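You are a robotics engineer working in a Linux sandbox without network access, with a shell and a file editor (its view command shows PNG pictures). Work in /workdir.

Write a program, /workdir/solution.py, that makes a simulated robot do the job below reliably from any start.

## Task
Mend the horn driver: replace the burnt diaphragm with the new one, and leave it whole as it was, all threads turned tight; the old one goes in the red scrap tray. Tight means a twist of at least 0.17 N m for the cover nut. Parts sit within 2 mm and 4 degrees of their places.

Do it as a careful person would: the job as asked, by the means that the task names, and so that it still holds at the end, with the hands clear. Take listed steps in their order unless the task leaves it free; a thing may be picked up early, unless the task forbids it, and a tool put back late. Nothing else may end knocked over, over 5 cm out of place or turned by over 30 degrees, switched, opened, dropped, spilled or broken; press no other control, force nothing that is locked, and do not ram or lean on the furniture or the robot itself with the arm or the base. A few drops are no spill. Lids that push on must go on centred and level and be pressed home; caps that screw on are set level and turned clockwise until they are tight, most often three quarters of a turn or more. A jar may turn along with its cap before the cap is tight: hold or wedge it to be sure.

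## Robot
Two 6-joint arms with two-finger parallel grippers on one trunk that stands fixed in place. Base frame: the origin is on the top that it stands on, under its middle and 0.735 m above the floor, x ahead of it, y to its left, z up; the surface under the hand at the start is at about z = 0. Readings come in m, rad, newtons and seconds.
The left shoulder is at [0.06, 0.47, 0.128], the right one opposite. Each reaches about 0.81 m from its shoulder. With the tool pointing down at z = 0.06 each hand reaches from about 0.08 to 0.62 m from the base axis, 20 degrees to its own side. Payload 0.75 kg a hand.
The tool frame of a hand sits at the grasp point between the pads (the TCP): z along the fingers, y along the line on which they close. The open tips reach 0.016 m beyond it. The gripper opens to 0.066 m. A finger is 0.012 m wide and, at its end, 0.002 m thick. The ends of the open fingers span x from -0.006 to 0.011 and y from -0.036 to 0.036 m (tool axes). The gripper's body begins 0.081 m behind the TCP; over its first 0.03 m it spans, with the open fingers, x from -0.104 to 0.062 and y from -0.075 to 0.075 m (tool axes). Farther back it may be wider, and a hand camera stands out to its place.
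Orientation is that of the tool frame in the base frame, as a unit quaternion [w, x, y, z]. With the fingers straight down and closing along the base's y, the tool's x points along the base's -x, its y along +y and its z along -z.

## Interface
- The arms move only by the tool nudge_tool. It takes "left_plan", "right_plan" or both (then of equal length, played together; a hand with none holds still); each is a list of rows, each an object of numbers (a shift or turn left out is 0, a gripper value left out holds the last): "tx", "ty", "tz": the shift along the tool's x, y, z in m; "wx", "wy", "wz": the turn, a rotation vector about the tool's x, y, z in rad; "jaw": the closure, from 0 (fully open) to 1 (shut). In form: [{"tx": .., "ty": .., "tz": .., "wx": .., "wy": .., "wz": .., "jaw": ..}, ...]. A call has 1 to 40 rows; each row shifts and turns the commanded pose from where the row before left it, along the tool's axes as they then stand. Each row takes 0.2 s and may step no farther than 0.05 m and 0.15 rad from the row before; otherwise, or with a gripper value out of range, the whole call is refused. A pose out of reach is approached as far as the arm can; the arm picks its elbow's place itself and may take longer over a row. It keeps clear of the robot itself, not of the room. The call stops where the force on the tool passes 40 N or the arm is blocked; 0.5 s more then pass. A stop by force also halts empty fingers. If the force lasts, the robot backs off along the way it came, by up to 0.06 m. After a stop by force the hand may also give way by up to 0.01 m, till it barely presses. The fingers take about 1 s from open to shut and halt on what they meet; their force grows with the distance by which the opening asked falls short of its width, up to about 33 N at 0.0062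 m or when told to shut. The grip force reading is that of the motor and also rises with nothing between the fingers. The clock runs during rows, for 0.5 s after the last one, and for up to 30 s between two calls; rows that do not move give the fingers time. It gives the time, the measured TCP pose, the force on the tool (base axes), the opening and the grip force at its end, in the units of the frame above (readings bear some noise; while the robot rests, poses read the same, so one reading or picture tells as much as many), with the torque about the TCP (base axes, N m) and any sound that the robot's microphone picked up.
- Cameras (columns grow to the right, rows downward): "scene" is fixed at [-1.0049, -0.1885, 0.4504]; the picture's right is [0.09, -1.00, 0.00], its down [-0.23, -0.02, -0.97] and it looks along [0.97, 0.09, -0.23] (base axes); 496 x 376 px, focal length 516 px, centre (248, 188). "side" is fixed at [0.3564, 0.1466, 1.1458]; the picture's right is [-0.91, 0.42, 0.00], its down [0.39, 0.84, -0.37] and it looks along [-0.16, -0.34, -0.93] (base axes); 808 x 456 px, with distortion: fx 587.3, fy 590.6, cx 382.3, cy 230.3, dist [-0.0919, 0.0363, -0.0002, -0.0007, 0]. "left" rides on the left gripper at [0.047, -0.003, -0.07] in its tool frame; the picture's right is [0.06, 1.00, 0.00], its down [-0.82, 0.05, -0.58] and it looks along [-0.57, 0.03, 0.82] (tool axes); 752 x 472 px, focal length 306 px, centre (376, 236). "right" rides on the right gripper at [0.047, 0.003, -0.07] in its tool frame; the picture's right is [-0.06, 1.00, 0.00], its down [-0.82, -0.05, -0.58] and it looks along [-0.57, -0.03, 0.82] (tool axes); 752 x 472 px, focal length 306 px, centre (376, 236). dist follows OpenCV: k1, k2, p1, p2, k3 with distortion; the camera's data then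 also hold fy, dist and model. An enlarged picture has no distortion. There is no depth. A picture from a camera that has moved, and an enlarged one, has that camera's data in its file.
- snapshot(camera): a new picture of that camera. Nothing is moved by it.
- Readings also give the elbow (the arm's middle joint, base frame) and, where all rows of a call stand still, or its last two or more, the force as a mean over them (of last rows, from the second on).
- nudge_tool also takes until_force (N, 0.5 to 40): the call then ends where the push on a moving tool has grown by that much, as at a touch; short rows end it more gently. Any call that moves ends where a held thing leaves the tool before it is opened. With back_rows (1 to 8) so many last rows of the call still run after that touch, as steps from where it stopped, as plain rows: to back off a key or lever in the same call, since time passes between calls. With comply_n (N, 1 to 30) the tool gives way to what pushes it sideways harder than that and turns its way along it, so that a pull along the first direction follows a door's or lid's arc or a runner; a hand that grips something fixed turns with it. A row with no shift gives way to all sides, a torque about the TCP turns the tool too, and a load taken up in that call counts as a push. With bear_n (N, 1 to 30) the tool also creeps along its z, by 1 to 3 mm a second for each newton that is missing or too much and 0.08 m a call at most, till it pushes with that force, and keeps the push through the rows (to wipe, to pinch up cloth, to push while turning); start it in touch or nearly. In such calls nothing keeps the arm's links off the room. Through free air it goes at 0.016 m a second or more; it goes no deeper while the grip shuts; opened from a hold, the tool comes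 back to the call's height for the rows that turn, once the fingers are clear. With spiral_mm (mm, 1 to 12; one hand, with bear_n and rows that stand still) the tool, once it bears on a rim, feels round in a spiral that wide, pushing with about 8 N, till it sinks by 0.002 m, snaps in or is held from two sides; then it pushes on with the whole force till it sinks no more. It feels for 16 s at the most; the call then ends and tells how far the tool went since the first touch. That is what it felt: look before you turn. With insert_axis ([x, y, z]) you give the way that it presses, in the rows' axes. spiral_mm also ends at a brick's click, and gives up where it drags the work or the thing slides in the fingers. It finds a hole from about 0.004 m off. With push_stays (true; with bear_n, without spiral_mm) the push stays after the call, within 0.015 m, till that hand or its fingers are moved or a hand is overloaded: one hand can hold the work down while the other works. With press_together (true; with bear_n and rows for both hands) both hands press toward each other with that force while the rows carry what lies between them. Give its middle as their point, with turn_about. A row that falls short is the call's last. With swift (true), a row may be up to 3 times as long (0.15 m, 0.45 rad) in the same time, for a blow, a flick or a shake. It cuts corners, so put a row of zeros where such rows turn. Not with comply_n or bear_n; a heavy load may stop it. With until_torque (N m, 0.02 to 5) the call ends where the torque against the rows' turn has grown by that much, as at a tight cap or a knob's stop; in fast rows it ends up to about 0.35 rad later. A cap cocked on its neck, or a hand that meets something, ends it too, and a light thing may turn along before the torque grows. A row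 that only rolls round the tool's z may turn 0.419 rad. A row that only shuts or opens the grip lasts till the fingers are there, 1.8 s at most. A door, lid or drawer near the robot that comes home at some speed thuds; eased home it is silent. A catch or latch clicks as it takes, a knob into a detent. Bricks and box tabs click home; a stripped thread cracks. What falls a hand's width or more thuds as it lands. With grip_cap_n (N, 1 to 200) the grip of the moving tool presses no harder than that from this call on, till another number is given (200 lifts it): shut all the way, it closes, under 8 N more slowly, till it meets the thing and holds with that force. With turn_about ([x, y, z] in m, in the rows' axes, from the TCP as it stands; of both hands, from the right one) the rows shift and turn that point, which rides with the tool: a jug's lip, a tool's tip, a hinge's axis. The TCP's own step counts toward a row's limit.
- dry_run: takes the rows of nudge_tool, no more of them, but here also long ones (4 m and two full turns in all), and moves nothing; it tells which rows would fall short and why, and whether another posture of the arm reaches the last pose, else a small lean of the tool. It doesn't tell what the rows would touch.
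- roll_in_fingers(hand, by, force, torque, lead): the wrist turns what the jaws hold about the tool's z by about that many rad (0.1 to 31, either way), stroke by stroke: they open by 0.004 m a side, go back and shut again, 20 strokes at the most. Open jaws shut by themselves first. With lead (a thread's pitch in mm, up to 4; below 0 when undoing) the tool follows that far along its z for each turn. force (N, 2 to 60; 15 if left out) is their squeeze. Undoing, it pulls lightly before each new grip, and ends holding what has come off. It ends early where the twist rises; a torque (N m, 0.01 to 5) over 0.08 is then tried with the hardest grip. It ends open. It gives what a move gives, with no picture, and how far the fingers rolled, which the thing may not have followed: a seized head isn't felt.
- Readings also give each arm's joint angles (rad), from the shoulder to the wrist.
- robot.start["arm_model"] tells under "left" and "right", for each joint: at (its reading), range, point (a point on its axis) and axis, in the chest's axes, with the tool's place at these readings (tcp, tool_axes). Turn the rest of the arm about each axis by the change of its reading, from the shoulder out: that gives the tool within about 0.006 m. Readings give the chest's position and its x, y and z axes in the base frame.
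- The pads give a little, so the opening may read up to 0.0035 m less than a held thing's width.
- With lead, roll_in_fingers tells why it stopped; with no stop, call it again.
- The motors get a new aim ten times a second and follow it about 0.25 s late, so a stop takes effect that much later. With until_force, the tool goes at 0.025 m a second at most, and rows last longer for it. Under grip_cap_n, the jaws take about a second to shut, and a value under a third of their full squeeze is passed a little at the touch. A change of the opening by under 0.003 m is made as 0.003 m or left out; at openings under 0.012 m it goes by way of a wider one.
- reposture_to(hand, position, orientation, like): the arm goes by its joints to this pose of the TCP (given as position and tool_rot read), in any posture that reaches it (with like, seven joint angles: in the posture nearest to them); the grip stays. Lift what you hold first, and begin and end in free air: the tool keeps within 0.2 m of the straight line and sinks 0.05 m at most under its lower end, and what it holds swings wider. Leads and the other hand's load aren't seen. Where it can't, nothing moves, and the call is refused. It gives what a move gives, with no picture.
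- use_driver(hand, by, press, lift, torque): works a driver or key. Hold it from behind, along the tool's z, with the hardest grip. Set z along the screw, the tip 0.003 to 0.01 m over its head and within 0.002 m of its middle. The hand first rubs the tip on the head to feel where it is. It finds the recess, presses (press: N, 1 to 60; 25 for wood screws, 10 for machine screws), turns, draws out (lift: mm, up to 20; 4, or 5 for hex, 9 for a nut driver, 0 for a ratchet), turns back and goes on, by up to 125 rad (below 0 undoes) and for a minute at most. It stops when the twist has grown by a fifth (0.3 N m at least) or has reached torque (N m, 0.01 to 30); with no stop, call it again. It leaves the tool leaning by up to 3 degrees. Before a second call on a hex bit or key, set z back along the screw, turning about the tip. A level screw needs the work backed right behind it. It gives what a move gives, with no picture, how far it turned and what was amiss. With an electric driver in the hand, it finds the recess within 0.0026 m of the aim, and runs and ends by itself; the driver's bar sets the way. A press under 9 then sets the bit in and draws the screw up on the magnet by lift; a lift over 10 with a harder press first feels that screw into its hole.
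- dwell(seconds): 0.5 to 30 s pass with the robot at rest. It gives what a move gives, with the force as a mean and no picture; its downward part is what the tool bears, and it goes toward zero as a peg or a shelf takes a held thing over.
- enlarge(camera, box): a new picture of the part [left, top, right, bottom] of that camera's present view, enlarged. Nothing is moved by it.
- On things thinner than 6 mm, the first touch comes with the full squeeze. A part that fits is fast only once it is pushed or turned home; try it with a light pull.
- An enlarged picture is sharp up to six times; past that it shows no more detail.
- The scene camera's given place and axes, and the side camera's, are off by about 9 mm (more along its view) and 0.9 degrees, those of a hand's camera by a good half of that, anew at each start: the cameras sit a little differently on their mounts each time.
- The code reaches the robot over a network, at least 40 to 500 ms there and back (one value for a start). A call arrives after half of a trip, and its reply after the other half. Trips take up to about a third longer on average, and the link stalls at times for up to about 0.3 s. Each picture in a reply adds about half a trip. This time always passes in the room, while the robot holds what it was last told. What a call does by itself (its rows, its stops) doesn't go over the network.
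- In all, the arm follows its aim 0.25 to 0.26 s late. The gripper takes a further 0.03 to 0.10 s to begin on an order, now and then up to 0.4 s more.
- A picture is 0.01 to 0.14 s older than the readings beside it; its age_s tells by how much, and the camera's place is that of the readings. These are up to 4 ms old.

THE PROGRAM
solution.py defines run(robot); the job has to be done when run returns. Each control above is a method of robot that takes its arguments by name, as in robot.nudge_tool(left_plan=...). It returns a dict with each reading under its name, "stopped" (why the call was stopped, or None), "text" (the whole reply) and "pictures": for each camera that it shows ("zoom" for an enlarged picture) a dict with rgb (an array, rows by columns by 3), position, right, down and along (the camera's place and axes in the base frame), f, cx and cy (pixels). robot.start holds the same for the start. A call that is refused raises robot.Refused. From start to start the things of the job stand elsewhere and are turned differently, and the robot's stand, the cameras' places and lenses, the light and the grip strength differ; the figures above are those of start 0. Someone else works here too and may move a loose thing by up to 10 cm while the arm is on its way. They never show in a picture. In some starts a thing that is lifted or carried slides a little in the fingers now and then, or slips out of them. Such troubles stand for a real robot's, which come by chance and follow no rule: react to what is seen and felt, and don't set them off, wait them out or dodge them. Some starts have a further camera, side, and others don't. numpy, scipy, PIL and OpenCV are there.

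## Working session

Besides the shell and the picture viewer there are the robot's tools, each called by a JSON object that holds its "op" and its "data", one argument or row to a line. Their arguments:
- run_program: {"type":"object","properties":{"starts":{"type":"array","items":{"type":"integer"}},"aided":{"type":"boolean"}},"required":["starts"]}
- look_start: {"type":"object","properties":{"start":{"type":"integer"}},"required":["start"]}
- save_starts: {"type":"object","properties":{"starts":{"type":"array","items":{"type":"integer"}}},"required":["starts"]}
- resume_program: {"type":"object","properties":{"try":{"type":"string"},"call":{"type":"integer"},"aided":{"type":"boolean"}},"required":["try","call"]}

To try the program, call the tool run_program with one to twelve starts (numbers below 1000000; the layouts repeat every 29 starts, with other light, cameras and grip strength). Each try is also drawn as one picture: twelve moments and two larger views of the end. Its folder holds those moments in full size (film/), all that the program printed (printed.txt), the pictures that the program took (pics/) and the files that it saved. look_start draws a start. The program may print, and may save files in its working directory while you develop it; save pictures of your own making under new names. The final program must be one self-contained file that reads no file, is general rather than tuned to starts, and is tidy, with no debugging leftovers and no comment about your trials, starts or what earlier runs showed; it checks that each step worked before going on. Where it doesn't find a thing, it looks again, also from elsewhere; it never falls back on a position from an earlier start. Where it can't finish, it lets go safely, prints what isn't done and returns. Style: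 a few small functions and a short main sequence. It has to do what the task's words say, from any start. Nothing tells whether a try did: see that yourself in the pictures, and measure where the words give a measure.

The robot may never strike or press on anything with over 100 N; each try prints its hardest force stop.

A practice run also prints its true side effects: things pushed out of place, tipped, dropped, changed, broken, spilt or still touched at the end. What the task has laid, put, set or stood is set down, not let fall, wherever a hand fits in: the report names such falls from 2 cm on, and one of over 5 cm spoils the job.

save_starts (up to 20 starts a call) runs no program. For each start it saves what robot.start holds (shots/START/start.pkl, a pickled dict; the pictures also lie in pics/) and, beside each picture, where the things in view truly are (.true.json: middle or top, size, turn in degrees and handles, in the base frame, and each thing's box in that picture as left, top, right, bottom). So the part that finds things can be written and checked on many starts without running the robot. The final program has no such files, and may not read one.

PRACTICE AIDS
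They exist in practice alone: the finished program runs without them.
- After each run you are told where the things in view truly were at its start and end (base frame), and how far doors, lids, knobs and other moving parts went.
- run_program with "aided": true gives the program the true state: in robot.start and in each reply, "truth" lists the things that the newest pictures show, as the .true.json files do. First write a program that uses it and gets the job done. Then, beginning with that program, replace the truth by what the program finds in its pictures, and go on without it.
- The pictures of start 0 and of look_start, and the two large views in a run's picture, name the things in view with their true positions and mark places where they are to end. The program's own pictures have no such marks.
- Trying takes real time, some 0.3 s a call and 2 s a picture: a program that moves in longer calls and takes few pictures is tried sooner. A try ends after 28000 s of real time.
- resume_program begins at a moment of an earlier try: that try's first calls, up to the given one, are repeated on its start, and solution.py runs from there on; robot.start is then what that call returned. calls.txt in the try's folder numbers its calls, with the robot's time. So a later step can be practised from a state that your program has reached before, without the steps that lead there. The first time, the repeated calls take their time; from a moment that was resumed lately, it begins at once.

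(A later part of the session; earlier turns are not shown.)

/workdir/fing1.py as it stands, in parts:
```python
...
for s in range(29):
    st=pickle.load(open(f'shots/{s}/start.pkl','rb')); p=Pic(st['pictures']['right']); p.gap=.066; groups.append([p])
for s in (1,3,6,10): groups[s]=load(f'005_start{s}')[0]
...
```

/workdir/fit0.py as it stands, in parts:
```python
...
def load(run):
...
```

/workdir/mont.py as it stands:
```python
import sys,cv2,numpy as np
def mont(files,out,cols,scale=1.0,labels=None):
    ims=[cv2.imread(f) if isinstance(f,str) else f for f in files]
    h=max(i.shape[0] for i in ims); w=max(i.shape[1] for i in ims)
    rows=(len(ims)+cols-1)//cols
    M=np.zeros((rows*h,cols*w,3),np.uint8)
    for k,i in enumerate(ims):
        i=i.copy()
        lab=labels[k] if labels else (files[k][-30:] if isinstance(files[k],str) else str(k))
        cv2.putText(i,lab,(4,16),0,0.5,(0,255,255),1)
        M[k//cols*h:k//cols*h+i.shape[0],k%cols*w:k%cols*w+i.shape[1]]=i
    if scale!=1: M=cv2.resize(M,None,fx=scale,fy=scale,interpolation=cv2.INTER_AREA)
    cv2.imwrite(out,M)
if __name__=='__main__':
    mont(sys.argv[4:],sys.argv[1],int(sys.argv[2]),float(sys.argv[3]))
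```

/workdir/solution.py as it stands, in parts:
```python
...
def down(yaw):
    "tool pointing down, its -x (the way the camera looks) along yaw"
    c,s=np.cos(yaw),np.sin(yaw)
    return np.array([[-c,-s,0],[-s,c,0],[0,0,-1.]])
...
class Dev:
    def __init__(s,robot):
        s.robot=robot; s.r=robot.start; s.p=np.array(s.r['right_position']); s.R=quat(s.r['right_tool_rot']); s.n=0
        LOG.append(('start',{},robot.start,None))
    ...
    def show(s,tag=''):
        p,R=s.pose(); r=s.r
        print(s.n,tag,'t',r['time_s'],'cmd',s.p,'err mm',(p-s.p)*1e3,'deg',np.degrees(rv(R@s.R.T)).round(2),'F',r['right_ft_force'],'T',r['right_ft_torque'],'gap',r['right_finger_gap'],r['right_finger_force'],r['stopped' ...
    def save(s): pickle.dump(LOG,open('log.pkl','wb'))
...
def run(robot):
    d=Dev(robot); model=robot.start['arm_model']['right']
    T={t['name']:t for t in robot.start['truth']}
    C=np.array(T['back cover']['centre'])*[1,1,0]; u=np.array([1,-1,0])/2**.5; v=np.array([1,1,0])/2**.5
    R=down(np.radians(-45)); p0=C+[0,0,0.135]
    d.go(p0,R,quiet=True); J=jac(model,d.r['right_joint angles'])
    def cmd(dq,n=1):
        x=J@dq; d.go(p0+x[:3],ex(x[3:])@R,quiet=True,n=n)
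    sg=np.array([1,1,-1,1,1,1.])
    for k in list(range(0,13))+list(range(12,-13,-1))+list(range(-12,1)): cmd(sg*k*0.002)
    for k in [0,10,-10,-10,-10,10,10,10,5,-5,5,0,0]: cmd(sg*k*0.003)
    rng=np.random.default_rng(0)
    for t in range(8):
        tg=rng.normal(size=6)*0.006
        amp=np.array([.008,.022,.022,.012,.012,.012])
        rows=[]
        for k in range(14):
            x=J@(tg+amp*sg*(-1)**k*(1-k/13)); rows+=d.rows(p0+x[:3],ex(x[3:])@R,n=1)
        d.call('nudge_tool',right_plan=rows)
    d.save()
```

```bash
mkdir -p /workdir/src; cd /workdir/src; cat > a_core.py <<'E'
"""Mend a horn driver with the right hand: swap the burnt diaphragm for the new one.

The arm's readings are off by millimetres and degrees, so edge models of the fingers, the driver
and its parts are fitted to the hand camera's pictures, and the hand is steered by those fits.
Poses are 4 x 4 matrices in the base frame, lengths are in metres and angles in radians.
"""
from collections import namedtuple

import cv2
import numpy as np
from numpy.linalg import inv, norm
from scipy.spatial.transform import Rotation

MM, DEG = 0.001, np.pi / 180


class Trouble(Exception):
    """A step did not work, and trying again did not help."""


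# ---------------------------------------------------------------- geometry

def pose(place=(0, 0, 0), turn=(0, 0, 0)):
    result = np.eye(4)
    result[:3, :3], result[:3, 3] = Rotation.from_rotvec(turn).as_matrix(), place
    return result


def yawed(place, yaw):
    return pose(place, (0, 0, yaw))


def hand_down(place, yaw):
    """The tool pointing straight down, its camera looking the way of yaw."""
    return yawed(place, yaw) @ pose(turn=(0, np.pi, 0))


def yaw_of(frame):
    return np.arctan2(-frame[0, 1], frame[1, 1])


def wrap(angle, period=2 * np.pi):
    return (angle + period / 2) % period - period / 2


def moved(frame, step):
    """The frame shifted by step[:3] and turned about its origin by step[3:], in the outer axes."""
    result = pose(turn=step[3:]) @ frame
    result[:3, 3] = frame[:3, 3] + step[:3]
    return result


def raised(frame, height):
    return pose((0, 0, height)) @ frame


def step_between(start, end):
    return np.r_[end[:3, 3] - start[:3, 3], Rotation.from_matrix(end[:3, :3] @ start[:3, :3].T).as_rotvec()]


def carried(frame, points):
    return np.asarray(points) @ frame[:3, :3].T + frame[:3, 3]


def spread(flat, up, tilt, yaw):
    """Standard deviations of a pose: level and upright in mm, tilt and yaw in degrees."""
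    return np.array([flat * MM, flat * MM, up * MM, tilt * DEG, tilt * DEG, yaw * DEG])


# ---------------------------------------------------------------- shapes, measured in mm

# edges: rows of a point and its tangent; solids: upright cylinders (x, y, radius, foot, top) that hide edges
Shape = namedtuple("Shape", "edges solids")


def rim(radius, z, x=0, count=48):
    angles = (np.arange(count) + 0.5) * 2 * np.pi / count
    cos, sin = np.cos(angles), np.sin(angles)
    return np.c_[x + radius * cos, radius * sin, z + 0 * cos, -sin, cos, 0 * cos]


def line(start, end, count):
    start, way = np.array(start), np.subtract(end, start)
    shares = (np.arange(count)[:, None] + 0.5) / count
    return np.c_[start + shares * way, np.tile(way / norm(way), (count, 1))]


def shape(edges, solids=()):
    return Shape(np.vstack(edges) * MM, np.reshape(solids, (-1, 5)) * MM)


def joined(base, part, *frames):
    """The base shape with the part standing upright at each of these frames."""
    edges, solids = [base.edges], [base.solids]
    for frame in frames:
        edges.append(np.c_[carried(frame, part.edges[:, :3]), part.edges[:, 3:] @ frame[:3, :3].T])
        feet = carried(frame, part.solids[:, [0, 1, 3]])
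        solids.append(np.c_[feet[:, :2], part.solids[:, 2], feet[:, 2], part.solids[:, 4] + frame[2, 3]])
    return Shape(np.vstack(edges), np.vstack(solids))


def finger_shape(gap):
    edges = []
    for side in (1, -1):
        y = gap / MM / 2 - 0.1
        edges += [line((6.7, side * y, 16), (0.1, side * y, 16.1), 10),
                  line((-2.3, side * (y + 0.2), 14.1), (-19.43, side * (y + 4.99), -33), 24),
                  line((8.64, side * (y + 2.11), 14.8), (13.17, side * (y + 12.25), -8), 20)]
    return shape(edges)


def finger_hull(gap, side):
    corners = np.array([(8.4, 0, 16), (8.4, 1.6, 16), (-1.6, 0, 16), (-27, 7, -54), (-19, 50, -54), (20, 40, -43),
                        (16.5, 20, -25)]) * MM
    return (corners + (0, gap / 2, 0)) * (1, side, 1)


def body_shape():
    edges = [rim(56.04, 60, count=96), rim(60, 21.2, count=60)]
    for side in (1, -1):
        edges += [line((side * 67.7, -58, 4.8), (side * 67.7, -16, 4.8), 10),
                  line((side * 67.7, 16, 4.8), (side * 67.7, 58, 4.8), 10),
                  line((-64, side * 61.8, 4.8), (64, side * 61.8, 4.8), 26),
                  line((side * 89.9, -10, 3.4), (side * 89.9, 10, 3.4), 4),
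                  line((side * 70, 12.1, 3.4), (side * 88, 12.1, 3.4), 4),
                  line((side * 70, -12.1, 3.4), (side * 88, -12.1, 3.4), 4),
                  rim(4.8, 6.8, side * 80, 8)]
    return shape(edges, [(0, 0, 59.5, 22, 43), (0, 0, 55.8, 5, 60)])


STUD = 44 * MM
BODY = body_shape()
COVER = shape([rim(25.96, 26), rim(16.04, 26.4)],
              [(0, 0, 29, 0, 23), (0, 0, 25.8, 0, 26), (34, 0, 12, 0, 6), (-34, 0, 12, 0, 6),
               (45, 0, 12, 0, 6), (-45, 0, 12, 0, 6)])
NUT = shape([rim(3.17, 13, count=16)], [(0, 0, 13, 0, 13)])
SEAT = pose((0, 0, 60 * MM))
NUT_SEATS = [pose((side * STUD, 0, 66 * MM)) for side in (-1, 1)]


# ---------------------------------------------------------------- pictures

class View:
    """A picture, with the camera's pose and a mask of what the fingers hide."""

    def __init__(self, picture):
        self.rgb, self.focal = picture["rgb"], picture["f"]
        self.middle = np.array([picture["cx"], picture["cy"]]) - 0.5
        axes = np.c_[picture["right"], picture["down"], picture["along"]]
        self.camera = pose(picture["position"], Rotation.from_matrix(axes).as_rotvec())
        self.masked = np.zeros(self.rgb.shape[:2], np.uint8)
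        smooth = cv2.GaussianBlur(self.rgb.astype(np.float32), (0, 0), 0.7)
        self.slopes = cv2.Sobel(smooth, -1, 1, 0) / 8, cv2.Sobel(smooth, -1, 0, 1) / 8

    def pixels(self, points):
        local = carried(inv(self.camera), points)
        return local[..., :2] / np.maximum(local[..., 2:], MM) * self.focal + self.middle

    def on_level(self, pixel, height):
        """The point at this height that the pixel shows."""
        ray = self.camera[:3, :3] @ np.r_[(pixel - self.middle) / self.focal, 1]
        return self.camera[:3, 3] + ray * (height - self.camera[2, 3]) / min(ray[2], -1e-3)

    def mask(self, points, margin=4):
        hull = cv2.convexHull(self.pixels(points).clip(-20000, 20000).round().astype(np.int32))
        cv2.fillPoly(self.masked, [hull], 1)
        cv2.polylines(self.masked, [hull], True, 1, 2 * margin)

    def shows(self, pixels):
        inside = ((pixels > 4) & (pixels < np.array(self.masked.shape[::-1]) - 5)).all(-1)
        columns, rows = np.moveaxis(np.where(inside[..., None], pixels, 0).round().astype(int), -1, 0)
        return inside & (self.masked[rows, columns] == 0)

    def outline(self, model, frame):
        """The model's edge points that can be seen, with their pixels and their normals in the picture."""
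        points, eye = model.edges[:, :3], carried(inv(frame), self.camera[:3, 3])
        pixels = self.pixels(carried(frame, points))
        seen, rays = self.shows(pixels), eye - points
        for x, y, radius, foot, top in model.solids:
            offsets = points[:, :2] - (x, y)
            nearest = -(offsets * rays[:, :2]).sum(1) / (rays[:, :2] ** 2).sum(1)
            share = nearest.clip(*[((z - points[:, 2]) / rays[:, 2]).clip(0, 1) for z in (foot, top)])
            seen &= (points[:, 2] > top - 0.2 * MM) | (norm(offsets + share[:, None] * rays[:, :2], axis=1) > radius)
        along = self.pixels(carried(frame, points[seen] + 0.1 * model.edges[seen, 3:])) - pixels[seen]
        return points[seen], pixels[seen], along[:, ::-1] * (1, -1) / norm(along, axis=1, keepdims=True)

    def edges_near(self, pixels, normals, reach):
        """How far along each normal the likeliest edge lies, and a weight from its contrast."""
        offsets = np.arange(-2 * reach - 1, 2 * reach + 1.01, 0.5)
        tangents = normals[:, ::-1] * (1, -1)
        grids = [(pixels + k * tangents)[:, None] + offsets[:, None] * normals[:, None] for k in (-1, 0, 1)]
        x, y = [sum(cv2.remap(slope, grid.astype(np.float32), None, cv2.INTER_CUBIC) for grid in grids) / 3
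                for slope in self.slopes]
        across, along = [norm(x * way[:, None, :1] + y * way[:, None, 1:], axis=2) for way in (normals, tangents)]
        before, here, after = across[:, :-2], across[:, 1:-1], across[:, 2:]
        peaks = (here > before) & (here >= after) & (here > 2 * along[:, 1:-1]) & (here > 2.5)
        merit = peaks * np.sqrt(here) * np.exp(-0.5 * (offsets[1:-1] / reach) ** 2)
        best = np.arange(len(pixels)), merit.argmax(1)
        bend = np.minimum(before[best] - 2 * here[best] + after[best], -1e-6)
        distances = offsets[1:-1][best[1]] + peaks[best] * 0.25 * (before[best] - after[best]) / bend
        return distances, peaks[best] * np.minimum(here[best] / 15, 1)

    def search(self, model, frame, shifts, yaws=(0,)):
        """The pose, among these shifts and turns of the frame, whose outline lies best along edges."""
        x, y = self.slopes
        xx, xy, yy = [cv2.GaussianBlur((a * b).sum(2), (0, 0), 1.5) for a, b in ((x, x), (x, y), (y, y))]
        cos2, sin2 = (xx - yy) / (xx + yy + 30), 2 * xy / (xx + yy + 30)
        best, best_score = frame, -np.inf
        for yaw in yaws:
            turned = moved(frame, (0, 0, 0, 0, 0, yaw))
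            points, _, normals = self.outline(model, turned)
            pixels = self.pixels(carried(turned, points) + shifts[:, None])
            seen = self.shows(pixels)
            columns, rows = np.moveaxis((pixels * seen[..., None]).round().astype(int), -1, 0)
            agreement = cos2[rows, columns] * (normals[:, 0] ** 2 - normals[:, 1] ** 2) \
                + sin2[rows, columns] * 2 * normals[:, 0] * normals[:, 1]
            scores = (agreement * seen).sum(1) / (len(points) + 10)
            if scores.max() > best_score:
                best, best_score = moved(turned, np.r_[shifts[scores.argmax()], 0, 0, 0]), scores.max()
        return best


def grid(flat, up, pitch, up_pitch=None):
    """Shifts of up to so many mm to the sides and up and down."""
    sides, heights = [np.arange(-(size // step), size // step + 1) * step * MM
                      for size, step in ((flat, pitch), (up, up_pitch or pitch))]
    return np.stack(np.meshgrid(sides, sides, heights), -1).reshape(-1, 3)


def fit(views, model, frame, prior, sigma, reaches=(4, 3, 2, 2, 1.5, 1)):
    """Draw the model onto the views' edges; give its pose and the share of its outline that matches."""
    for reach in reaches:
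        matches = []
        for view in views:
            points, pixels, normals = view.outline(model, frame)
            if len(points) < 8:
                return frame, 0.0
            distances, weights = view.edges_near(pixels, normals, reach)
            matches.append((view, points, pixels + distances[:, None] * normals, normals, weights))
        weights = np.concatenate([match[-1] for match in matches])

        def misses(trial):
            return np.concatenate([((view.pixels(carried(trial, points)) - found) * normals).sum(1)
                                   for view, points, found, normals, _ in matches])

        for _ in range(3):
            miss = misses(frame)
            slope = np.array([misses(moved(frame, 1e-6 * way)) - miss for way in np.eye(6)]) / 1e-6
            weighted = slope * weights / (1 + (2 * miss / reach) ** 2)
            pull = weighted @ miss + step_between(prior, frame) / sigma ** 2
            frame = moved(frame, -np.linalg.solve(weighted @ slope.T + np.diag(sigma ** -2.0), pull))
    return frame, np.mean((abs(miss) < 0.8) & (weights > 0))
E
cat > b_hand.py <<'E'


# ---------------------------------------------------------------- the arm

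OPEN = 66 * MM
TIP = 16 * MM                                             # from the TCP to the fingers' ends
JOINTS = [0, 1, 3, 4, 5, 6]
FRICTION = np.array([2.5, 10, 8, 5, 5, 4]) * 0.001        # how far each joint trails its aim


class Hand:
    """The right arm and its camera. Poses are true ones, as far as the last sight of the driver tells."""

    def __init__(self, robot):
        self.robot, self.reply = robot, robot.start
        self.error, self.lag = np.zeros(6), np.zeros(6)
        self.given_mount = inv(self.reading) @ View(robot.start["pictures"]["right"]).camera
        self.mount = self.given_mount

    @property
    def reading(self):
        w, x, y, z = self.reply["right_tool_rot"]
        return pose(self.reply["right_position"], Rotation.from_quat([x, y, z, w]).as_rotvec())

    @property
    def pose(self):
        return moved(self.reading, self.error)

    @property
    def gap(self):
        return self.reply["right_finger_gap"]

    @property
    def wrist(self):
        return self.reply["right_joint angles"][6]

    def jacobian(self):
        model, chain, axes, points = self.robot.start["arm_model"]["right"], np.eye(4), [], []
        for joint in JOINTS:
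            axis, point = np.array(model["axis"][joint]), np.array(model["point"][joint])
            axes.append(chain[:3, :3] @ axis)
            points.append(carried(chain, point))
            angle = self.reply["right_joint angles"][joint] - model["at"][joint]
            chain = chain @ pose(point, axis * angle) @ pose(-point)
        return np.c_[np.cross(axes, carried(chain, model["tcp"]) - np.array(points)), axes].T

    def play(self, rows, **options):
        rows = [{name: float(value) for name, value in row.items()} for row in rows]
        self.reply = self.robot.nudge_tool(right_plan=rows, **options)
        return self.reply["stopped"]

    def shift(self, step, pace=25 * MM, **options):
        """Shift and turn the aim by this step in the base's axes; give the reason if the move was stopped."""
        count = int(np.clip(np.ceil(max(norm(step[:3]) / pace, norm(step[3:]) / 0.14)), 1, 40))
        before, rows = self.reading, []
        for k in range(count):
            axes = moved(before, np.multiply(step, k / count))[:3, :3]
            values = np.r_[step[:3] @ axes, step[3:] @ axes] / count
            rows.append(dict(zip(("tx", "ty", "tz", "wx", "wy", "wz"), values)))
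        stopped = self.play(rows, **options)
        unmet = np.linalg.solve(self.jacobian(), step - step_between(before, self.reading))
        self.lag = np.zeros(6) if stopped else np.clip(self.lag + unmet, -FRICTION, FRICTION)
        return stopped

    def toward(self, goal, **options):
        """One move to the goal, leading each joint by its friction."""
        jacobian, step = self.jacobian(), step_between(self.pose, goal)
        lead = 0.7 * FRICTION * np.tanh(np.linalg.solve(jacobian, step) / 0.0015)
        return self.shift(step + jacobian @ (lead - self.lag), **options)

    def go(self, goal, flat=3 * MM, up=3 * MM, tries=3, **options):
        """Move until the hand is this near to the goal; tell whether it got there."""
        for _ in range(tries):
            if self.toward(goal, **options):
                raise Trouble("the hand met something on its way")
            miss = step_between(self.pose, goal)
            if norm(miss[:2]) < flat and abs(miss[2]) < up and norm(miss[3:]) < 1.0 * DEG:
                return True
        return False

    def jaws(self, gap, **options):
        self.play([{"jaw": 1 - gap / OPEN}], **options)

    def look(self, points=None):
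        """A picture from the hand, enlarged to hold these points if any are given."""
        if points is None:
            picture = self.robot.snapshot(camera="right")["pictures"]["right"]
        else:
            frame = View(self.robot.start["pictures"]["right"])
            frame.camera = self.pose @ self.mount
            pixels, size = frame.pixels(points), frame.rgb.shape[1::-1]
            box = np.r_[pixels.min(0).clip(0, np.subtract(size, 40)), pixels.max(0).clip(40, size)]
            picture = self.robot.enlarge(camera="right", box=[int(side) for side in box])["pictures"]["zoom"]
        view = View(picture)
        view.reading = view.camera @ inv(self.given_mount)
        view.tool = moved(view.reading, self.error)
        view.camera = view.tool @ self.mount
        for side in (1, -1):
            view.mask(carried(view.tool, finger_hull(self.gap, side)))
        return view

    def calibrate(self):
        """Find how the camera truly sits on the hand, from the open fingers in its pictures."""
        fingers = finger_shape(OPEN)
        views = [self.look(), self.look(carried(self.pose, [(15 * MM, -50 * MM, TIP), (-20 * MM, 50 * MM, 0)]))]
        for view in views:
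            view.camera, view.masked[:] = np.eye(4), 0
        given = inv(self.given_mount)
        guess = views[0].search(fingers, given, grid(10, 18, 0.6, 1.2))
        sigma = np.array([4 * MM, 4 * MM, 8 * MM, 0.7 * DEG, 0.7 * DEG, 0.7 * DEG])
        guess, _ = fit(views[:1], fingers, guess, given, sigma)
        tool, match = fit(views, fingers, guess, given, sigma, (3, 2, 1.5, 1))
        if match > 0.7:
            self.mount = inv(tool)
        return match > 0.7

    def correct(self, view, seen, true):
        """A fixed thing was seen at one pose and is known to be at another: mend the hand's pose by it."""
        view.tool = true @ inv(seen) @ view.tool
        view.camera = view.tool @ self.mount
        self.error = step_between(view.reading, view.tool)
E
cat > z_dev.py <<'E'


# ---- development only
import pickle, time
np.set_printoptions(precision=2, suppress=True, linewidth=170)
class Spy:
    def __init__(s, robot):
        s.robot, s.start, s.Refused, s.log = robot, robot.start, robot.Refused, [('start', {}, robot.start)]
    def __getattr__(s, name):
        def call(**kw):
            r = getattr(s.robot, name)(**kw); s.log.append((name, kw, r)); return r
        return call
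    def save(s): pickle.dump(s.log, open('log.pkl', 'wb'))
def fmt(step): return f"{step[:3]*1e3} mm {step[3:]/DEG} deg"
def state(hand, tag='', ref=None):
    r = hand.reply
    print(len(hand.robot.log)-1, tag, 't', r['time_s'], fmt(step_between(ref, hand.pose)) if ref is not None else hand.pose[:3,3]*1e3, 'F', r['right_ft_force'], 'T', r['right_ft_torque'], 'gap', r['right_finger_gap'], r['right_finger_force'], 'w', hand.wrist, r['stopped'] or '', extra(r))
def extra(r): return [l for l in r['text'].split('\n') if not l.startswith(('left', 'right', 'chest', 'time_s'))] or ''
def keep(hand, driver, **kw):
    pickle.dump(dict(mount=hand.mount, given=hand.given_mount, error=hand.error, driver=driver, **kw), open('state.pkl', 'wb'))
def restore(hand, run):
    s = pickle.load(open(f'/workdir/runs/{run}/state.pkl', 'rb')); hand.mount, hand.given_mount, hand.error = s['mount'], s['given'], s['error']; return s
def run(robot):
    spy = Spy(robot)
    try: main(spy)
    finally: spy.save()
E
cat > t1.py <<'E'
def fix(hand, driver, model, wide=False):
    view = hand.look()
    guess = view.search(model, driver, grid(24, 10, 1.5, 5), np.arange(-6, 7, 2)*DEG) if wide else view.search(model, driver, grid(3, 2, 0.5, 1))
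    seen, match = fit([view], model, guess, driver, spread(30, 30, 10, 10))
    print('fix', round(match, 2), fmt(step_between(driver, seen)))
    hand.correct(view, seen, driver); print('   err', fmt(hand.error))
    return view
def main(robot):
    hand = Hand(robot)
    T = {t['name']: t for t in robot.start['truth']}
    driver = yawed(np.array(T['back cover']['centre'])*[1,1,0], -45*DEG)
    WHOLE = joined(joined(BODY, COVER, SEAT), NUT, *NUT_SEATS)
    hand.go(hand_down(carried(driver, (-0.03, -0.12, 0.2)), -45*DEG))
    print(hand.calibrate(), fmt(step_between(hand.given_mount, hand.mount)))
    hand.go(hand_down(carried(driver, (-STUD, 0, 0.19)), -45*DEG))
    fix(hand, driver, WHOLE, True)
    at = lambda z, a=0: hand_down(carried(driver, (-STUD, 0, z+TIP)), (-45+a)*DEG)
    hand.go(at(0.095, -28)); hand.jaws(0.034)
    fix(hand, driver, WHOLE)
    for k in range(8):
        ok = hand.go(at(0.069, -28), 0.5*MM, 1*MM, 1); state(hand, 'go', at(0.069, -28))
        if ok: break
    fix(hand, driver, WHOLE); state(hand, 'fixed', at(0.069, -28))
    keep(hand, driver)
    for k in range(3):
        hand.jaws(0); state(hand, 'shut', at(0.069, -28))
        for j in range(7 if k == 0 else 1):
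            hand.play([dict(wz=-8*DEG)]*(1 if k == 0 else 7)); state(hand, 'turn', at(0.069))
        hand.look(carried(driver, [(-.065,-.03,.079),(-.02,.03,.079)]))
        hand.jaws(0.034); hand.play([dict(wz=14*DEG)]*4); state(hand, 'back', at(0.069, -28))
    r = robot.roll_in_fingers(hand='right', by=-0.8, lead=-1.0); hand.reply = r; state(hand, 'roll', at(0.069))
    hand.look(carried(driver, [(-.065,-.03,.079),(-.02,.03,.079)]))
E
cat > /workdir/mk.sh <<'E'
#!/bin/bash
cd /workdir/src; cat a_core.py b_hand.py $(ls [c-y]_*.py 2>/dev/null) z_dev.py $1 > ../solution.py; python3 -c "import ast;ast.parse(open('../solution.py').read())"
E
chmod +x /workdir/mk.sh; /workdir/mk.sh t1.py
```

```text
(no output)
```

{"op": "run_program", "data": {
  "starts": [5],
  "aided": true
}}

```text
start 5: the program ran to its end; ended at 54 s after 40 calls; force stops 0; side effects: none; picture: runs/007_start5/film.png
truly, at the start (base frame, m): new diaphragm middle [0.069, -0.08, 0.011], turned 102.0 degrees; back cover middle [0.216, -0.145, 0.073], turned -45.0 degrees; cover nut middle [0.185, -0.114, 0.072], turned -45.0 degrees; cover nut middle [0.247, -0.176, 0.072], turned -45.0 degrees; red scrap tray top [0.364, -0.308, 0.004], turned -45.0 degrees; red scrap tray middle [0.364, -0.308, 0.015], turned -45.0 degrees; leaflet middle [0.424, 0.007, 0.133], turned -47.0 degrees
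truly, at the end (base frame, m): new diaphragm middle [0.069, -0.08, 0.011], turned 102.0 degrees; back cover middle [0.216, -0.145, 0.073], turned -45.0 degrees; cover nut middle [0.185, -0.114, 0.073], turned 133.0 degrees; cover nut middle [0.247, -0.176, 0.072], turned -45.0 degrees; red scrap tray top [0.364, -0.308, 0.004], turned -45.0 degrees; leaflet middle [0.424, 0.007, 0.133], turned -47.0 degrees; red scrap tray middle [0.364, -0.308, 0.015], turned -45.0 degrees
034 0.0 w 2.461  
16 go t 22.4 [ 0.34 -0.11 -0.04] mm [ 0.02  0.05 -0.06] deg F [0.1, -0.4, 0.8] T [-0.07, 0.09, -0.02] gap 0.034 0.0 w 2.468  
fix 0.97 [-0.3  -0.02  0.02] mm [0.02 0.01 0.04] deg
   err [-3.45  2.67  1.22] mm [ 1.28  0.24 -2.32] deg
17 fixed t 22.4 [ 0.66 -0.05 -0.08] mm [ 0.    0.05 -0.1 ] deg F [0.1, -0.4, 0.8] T [-0.07, 0.09, -0.02] gap 0.034 0.0 w 2.468  
18 shut t 24.0 [-1.14  0.05 -0.48] mm [-0.09  0.11  0.22] deg F [-0.4, 0.6, 3.5] T [-0.18, 0.17, 0.06] gap 0.0224 32.4 w 2.464  
19 turn t 24.9 [-1.34  0.35 -0.48] mm [  0.11   0.18 -21.08] deg F [0.2, 0.0, 2.4] T [-0.06, -0.06, -0.11] gap 0.0222 33.0 w 2.346  
20 turn t 25.8 [-1.54  0.25 -0.48] mm [  0.04   0.14 -12.86] deg F [-1.6, -0.7, 0.6] T [0.14, 0.0, -0.08] gap 0.0222 33.3 w 2.204  
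21 turn t 26.8 [-1.64  0.05 -0.38] mm [-0.   0.2 -4.5] deg F [-1.6, -2.4, 1.8] T [0.21, -0.11, -0.07] gap 0.0222 32.4 w 2.058  
22 turn t 27.7 [-1.74 -0.05 -0.38] mm [-0.05  0.26  3.53] deg F [-0.9, -3.1, 5.7] T [0.07, -0.13, -0.03] gap 0.0222 33.4 w 1.918  
23 turn t 28.6 [-1.84 -0.25 -0.38] mm [ 0.01  0.27 11.47] deg F [-2.1, -2.7, 5.3] T [0.08, -0.11, -0.02] gap 0.0222 33.0 w 1.778  
24 turn t 29.7 [-1.94 -0.35 -0.28] mm [-0.05  0.33 19.84] deg F [-2.4, -3.9, 4.4] T [0.13, -0.14, -0.06] gap 0.0222 33.4 w 1.632  
25 turn t 30.6 [-2.04 -0.45 -0.08] mm [-0.    0.35 27.28] deg F [-2.2, -3.6, 7.5] T [-0.02, 0.03, -0.05] gap 0.0222 33.0 w 1.501  
28 back t 33.6 [-0.44  0.15 -0.58] mm [ 0.09 -0.03  0.38] deg F [0.5, -3.4, -0.3] T [0.16, -0.07, 0.02] gap 0.0342 0.1 w 2.463  
29 shut t 34.9 [-1.24  0.65 -0.68] mm [0.16 0.06 0.22] deg F [0.6, 0.9, 3.4] T [-0.22, 0.2, 0.07] gap 0.023 32.9 w 2.464  
30 turn t 37.1 [-3.14 -0.05 -0.58] mm [-0.16  0.29 27.51] deg F [-2.8, -3.3, 7.0] T [0.19, -0.15, -0.02] gap 0.0222 33.2 w 1.503  
33 back t 40.4 [ 0.06  0.95 -0.68] mm [ 0.27 -0.16 -0.11] deg F [-0.1, -1.3, -0.7] T [0.14, -0.02, -0.01] gap 0.0342 0.0 w 2.471  
34 shut t 41.6 [-1.54  1.15 -0.78] mm [ 0.18 -0.09 -0.1 ] deg F [0.0, -1.3, 1.6] T [-0.08, 0.24, 0.02] gap 0.0231 32.3 w 2.473  
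35 turn t 43.7 [-3.74  0.05 -0.68] mm [-0.11  0.39 27.62] deg F [-3.0, -3.9, 8.5] T [0.09, -0.13, -0.06] gap 0.0222 32.8 w 1.503  
38 back t 46.7 [-0.64 -0.15 -0.98] mm [ 0.    0.05 -0.04] deg F [-1.8, -4.7, -0.7] T [0.2, -0.05, -0.01] gap 0.0342 0.0 w 2.468  
39 roll t 53.2 [-0.94  0.65 -1.18] mm [ 0.18  0.01 17.61] deg F [-0.3, -0.2, -0.5] T [0.16, -0.03, 0.01] gap 0.0375 0.0 w 1.674  ['fingers rolled: -0.803', 'strokes: 1']
```

```bash
cd /workdir; head -20 runs/007_start5/printed.txt; python3 mont.py v/a.png 2 0.8 $(ls runs/007_start5/pics/*_right.png | tail -1) $(ls runs/007_start5/pics/*_zoom.png | tail -n 4 | sed 2d)
```

```text
True [-3.99  2.9   5.73] mm [0.45 0.21 0.37] deg
fix 0.93 [ 6.01 -6.15 -0.24] mm [-1.54 -0.5   2.18] deg
   err [-3.03  2.43  1.49] mm [ 1.54  0.5  -2.18] deg
fix 0.97 [ 0.33  0.34 -0.02] mm [0.24 0.25 0.1 ] deg
   err [-3.77  2.6   1.26] mm [ 1.3   0.25 -2.28] deg
12 go t 18.7 [-0.96  0.49  1.46] mm [ 0.41  0.19 -0.31] deg F [0.9, 1.6, 2.1] T [-0.18, 0.05, -0.01] gap 0.034 0.1 w 2.47  
13 go t 19.7 [ 1.04 -0.31  0.16] mm [ 0.11 -0.02 -0.06] deg F [0.0, -2.4, -0.3] T [0.18, -0.02, -0.04] gap 0.034 0.1 w 2.464  
14 go t 20.6 [ 0.74 -0.21  0.06] mm [ 0.04 -0.11 -0.06] deg F [0.1, 0.5, 0.3] T [-0.08, 0.06, -0.01] gap 0.034 0.1 w 2.466  
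15 go t 21.5 [-0.76 -0.11 -0.14] mm [ 0.14  0.4  -0.06] deg F [1.0, 1.4, 0.9] T [-0.06, -0.05, 0.02] gap 0.034 0.0 w 2.461  
16 go t 22.4 [ 0.34 -0.11 -0.04] mm [ 0.02  0.05 -0.06] deg F [0.1, -0.4, 0.8] T [-0.07, 0.09, -0.02] gap 0.034 0.0 w 2.468  
fix 0.97 [-0.3  -0.02  0.02] mm [0.02 0.01 0.04] deg
   err [-3.45  2.67  1.22] mm [ 1.28  0.24 -2.32] deg
17 fixed t 22.4 [ 0.66 -0.05 -0.08] mm [ 0.    0.05 -0.1 ] deg F [0.1, -0.4, 0.8] T [-0.07, 0.09, -0.02] gap 0.034 0.0 w 2.468  
18 shut t 24.0 [-1.14  0.05 -0.48] mm [-0.09  0.11  0.22] deg F [-0.4, 0.6, 3.5] T [-0.18, 0.17, 0.06] gap 0.0224 32.4 w 2.464  
19 turn t 24.9 [-1.34  0.35 -0.48] mm [  0.11   0.18 -21.08] deg F [0.2, 0.0, 2.4] T [-0.06, -0.06, -0.11] gap 0.0222 33.0 w 2.346  
20 turn t 25.8 [-1.54  0.25 -0.48] mm [  0.04   0.14 -12.86] deg F [-1.6, -0.7, 0.6] T [0.14, 0.0, -0.08] gap 0.0222 33.3 w 2.204  
21 turn t 26.8 [-1.64  0.05 -0.38] mm [-0.   0.2 -4.5] deg F [-1.6, -2.4, 1.8] T [0.21, -0.11, -0.07] gap 0.0222 32.4 w 2.058  
22 turn t 27.7 [-1.74 -0.05 -0.38] mm [-0.05  0.26  3.53] deg F [-0.9, -3.1, 5.7] T [0.07, -0.13, -0.03] gap 0.0222 33.4 w 1.918  
23 turn t 28.6 [-1.84 -0.25 -0.38] mm [ 0.01  0.27 11.47] deg F [-2.1, -2.7, 5.3] T [0.08, -0.11, -0.02] gap 0.0222 33.0 w 1.778  
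24 turn t 29.7 [-1.94 -0.35 -0.28] mm [-0.05  0.33 19.84] deg F [-2.4, -3.9, 4.4] T [0.13, -0.14, -0.06] gap 0.0222 33.4 w 1.632  
```

View /workdir/v/a.png

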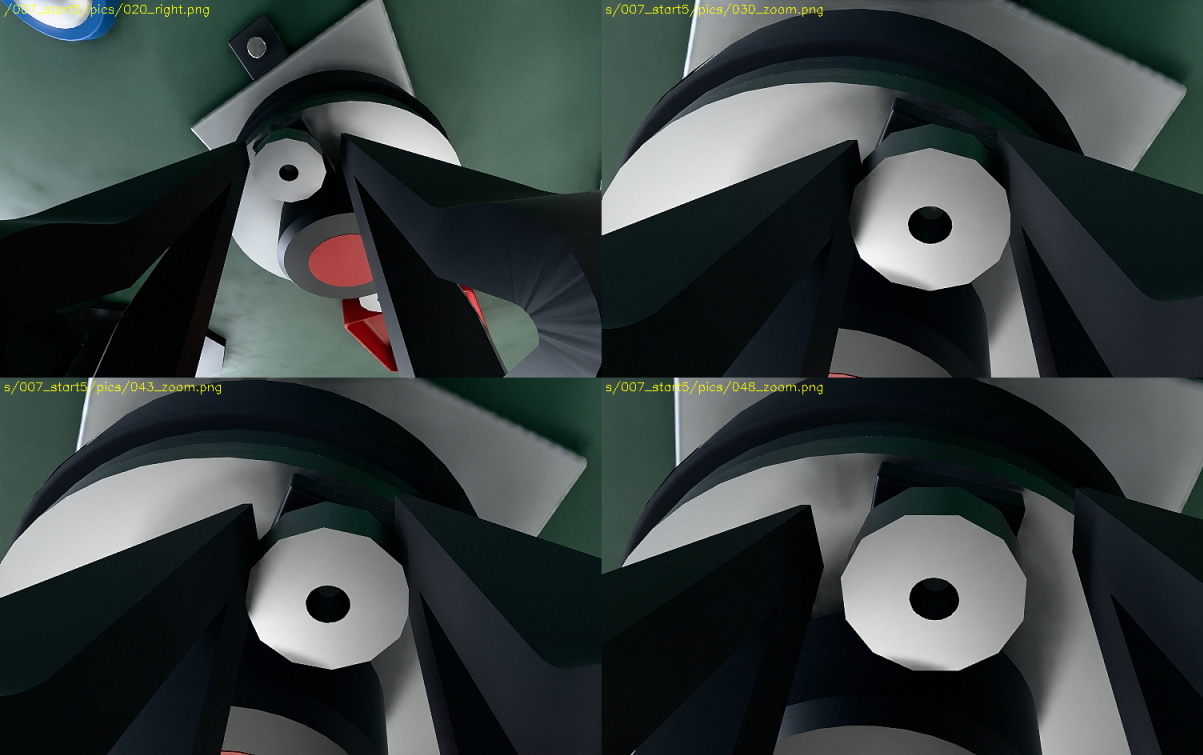

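```bash
cd /workdir; cat > off.py <<'E'
import sys,pickle,glob
src=''.join(open(f).read() for f in ['src/a_core.py','src/b_hand.py']+sorted(glob.glob('src/[c-y]_*.py'))+['src/z_dev.py'])
exec(src)
from mont import mont
def views(run,state=None):
    L=pickle.load(open(f'runs/{run}/log.pkl','rb')); S=pickle.load(open(f'runs/{state or run}/state.pkl','rb')); out=[]; last=None
    for k,(name,kw,r) in enumerate(L):
        if 'right_position' in r: last=r
        if name in('snapshot','enlarge') and kw['camera']=='right':
            v=View(list(r['pictures'].values())[0]); v.reading=v.camera@inv(S['given']); v.tool=moved(v.reading,S['error']); v.camera=v.tool@S['mount']; v.gap=last['right_finger_gap']; v.k=k; v.truth=r.get('truth'); v.zoom=name=='enlarge'; v.reply=last
            for side in (1,-1): v.mask(carried(v.tool,finger_hull(v.gap,side)))
            out.append(v)
    return out,S,L
def draw(v,items,gamma=1,scale=1):
    im=(255*(v.rgb[...,::-1]/255.)**gamma).astype(np.uint8)
    if scale!=1: im=cv2.resize(im,None,fx=scale,fy=scale,interpolation=cv2.INTER_CUBIC)
    for k,it in enumerate(items):
        u=v.outline(*it)[1] if isinstance(it,tuple) else v.pixels(it)
        for a in np.round((u+.5)*scale-.5).astype(int): cv2.circle(im,tuple(map(int,a)),1,[(0,255,0),(0,0,255),(255,255,0),(255,0,255),(0,255,255)][k%5],-1)
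    return im
E
python3 - <<'E'
exec(open('off.py').read())
V,S,L=views('007_start5'); D=S['driver']; WHOLE = joined(joined(BODY, COVER, SEAT), NUT, *NUT_SEATS)
ims=[]
for v in V[4:]:
    seen,m=fit([v],WHOLE,v.search(WHOLE,D,grid(3,2,.5,1)),D,spread(30,30,3,3))
    n=seen@NUT_SEATS[0]; n2,m2=fit([v],NUT,n,n,spread(3,.3,.1,.1))
    t=inv(v.tool)@n2
    M=v.masked.copy(); v.masked[:]=0
    f,mf=fit([v],finger_shape(v.gap),v.tool,v.tool,spread(3,3,.1,.1))
    v.masked=M
    print(v.k,v.gap,round(m,2),'hand true vs assumed',fmt(step_between(v.tool,D@inv(seen)@v.tool)),'nut in tool',t[:3,3]*1e3,'fingers',(inv(v.tool)@f)[:3,3]*1e3,round(mf,2))
    ims.append(draw(v,[(WHOLE,seen),carried(v.tool,finger_shape(v.gap).edges[:,:3]),carried(v.tool,[(0,0,z*MM) for z in (5,10,16)])],.6))
mont([ims[0],ims[3]],'v/a.png',2)
E
```

```text
17 0.034 0.97 hand true vs assumed [-0.  0. -0.] mm [-0. -0.  0.] deg nut in tool [-0.27 -1.54 18.43] fingers [ 0.01  0.03 -0.06] 0.97
26 0.0222 0.84 hand true vs assumed [0.43 0.74 0.  ] mm [ 0.14  0.22 -0.16] deg nut in tool [-1.57  0.11 18.3 ] fingers [-0.07  0.04  0.26] 0.75
31 0.0222 0.84 hand true vs assumed [ 0.46  0.89 -0.26] mm [ 0.17  0.22 -0.1 ] deg nut in tool [-2.87  0.22 18.04] fingers [0.02 0.07 0.  ] 0.81
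36 0.0222 0.84 hand true vs assumed [ 0.44  0.7  -0.17] mm [ 0.15  0.18 -0.09] deg nut in tool [-3.75  0.23 17.95] fingers [-0.06  0.04  0.2 ] 0.84
40 0.0375 0.8 hand true vs assumed [ 0.21  0.54 -0.11] mm [0.16 0.15 0.  ] deg nut in tool [-1.36 -1.47 17.72] fingers [-0.    0.03  0.04] 0.99
```

View /workdir/v/a.png

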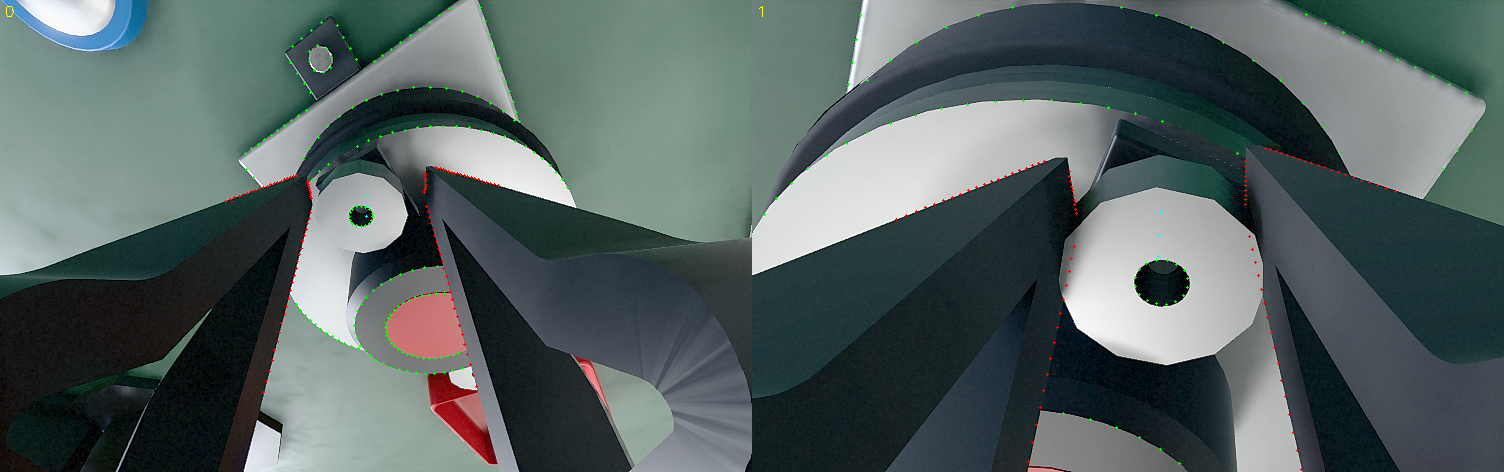

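```bash
cd /workdir; python3 - <<'E'
from fit0 import *
for s in (1,3,6):
    P,L=load(f'005_start{s}'); P=[p for p in P if not p.zoom]
    A=[];b=[]
    for p in P:
        A.append(np.c_[p.tool[:3,:3],np.eye(3)]); b.append(p.T[:3,3]-p.tool[:3,3])
    A=np.vstack(A); b=np.concatenate(b); x=np.linalg.lstsq(A,b,rcond=1e-2)[0]; r=(A@x-b).reshape(-1,3)*1e3
    print(s,x*1e3,r.std(0)); print(r[[0,1,2,7,8,9,10,11,12,13,14,15,16,17,18,19,20]].T.round(1))
E
```

```text
1 [ 47.2661   2.8667 -69.9126  -0.2001  -0.9903   1.0506] [0.1282 0.1252 0.1934]
[[-0.1 -0.3  0.   0.1  0.3  0.1  0.  -0.  -0.   0.1  0.1 -0.   0.1 -0.2  0.  -0.   0. ]
 [-0.2  0.  -0.2 -0.1  0.2 -0.1 -0.  -0.   0.   0.1  0.3  0.1  0.1 -0.2 -0.1  0.1  0. ]
 [-0.2  0.2 -0.2  0.1  0.1  0.1  0.2 -0.2  0.   0.1  0.2  0.3  0.1  0.1 -0.3  0.1  0.2]]
3 [ 47.1919   2.752  -70.3392  -0.4331   0.708    0.4629] [0.1678 0.1871 0.1339]
[[ 0.2  0.  -0.1 -0.2  0.  -0.  -0.3  0.   0.3  0.2 -0.1  0.1 -0.2  0.1 -0.2  0.3  0. ]
 [-0.3 -0.1  0.1 -0.2 -0.2 -0.2  0.   0.2  0.3 -0.  -0.2 -0.1 -0.  -0.2  0.2 -0.   0. ]
 [-0.1  0.3 -0.1 -0.1 -0.1  0.1  0.   0.1  0.1 -0.   0.1  0.1 -0.1 -0.3  0.1 -0.2 -0.1]]
6 [ 47.3759   2.8178 -69.4062   0.9705  -0.4591   1.6319] [0.1426 0.1378 0.1458]
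[[-0.1 -0.1  0.1  0.2  0.1 -0.   0.1  0.3 -0.3 -0.   0.  -0.2  0.3  0.1 -0.1 -0.2 -0. ]
 [ 0.1  0.   0.3  0.   0.1 -0.  -0.   0.3 -0.2 -0.3 -0.  -0.   0.1  0.  -0.   0.1 -0. ]
 [ 0.1  0.1 -0.1  0.2  0.4 -0.1  0.  -0.1 -0.   0.   0.1 -0.2 -0.  -0.1 -0.1  0.   0.2]]
```

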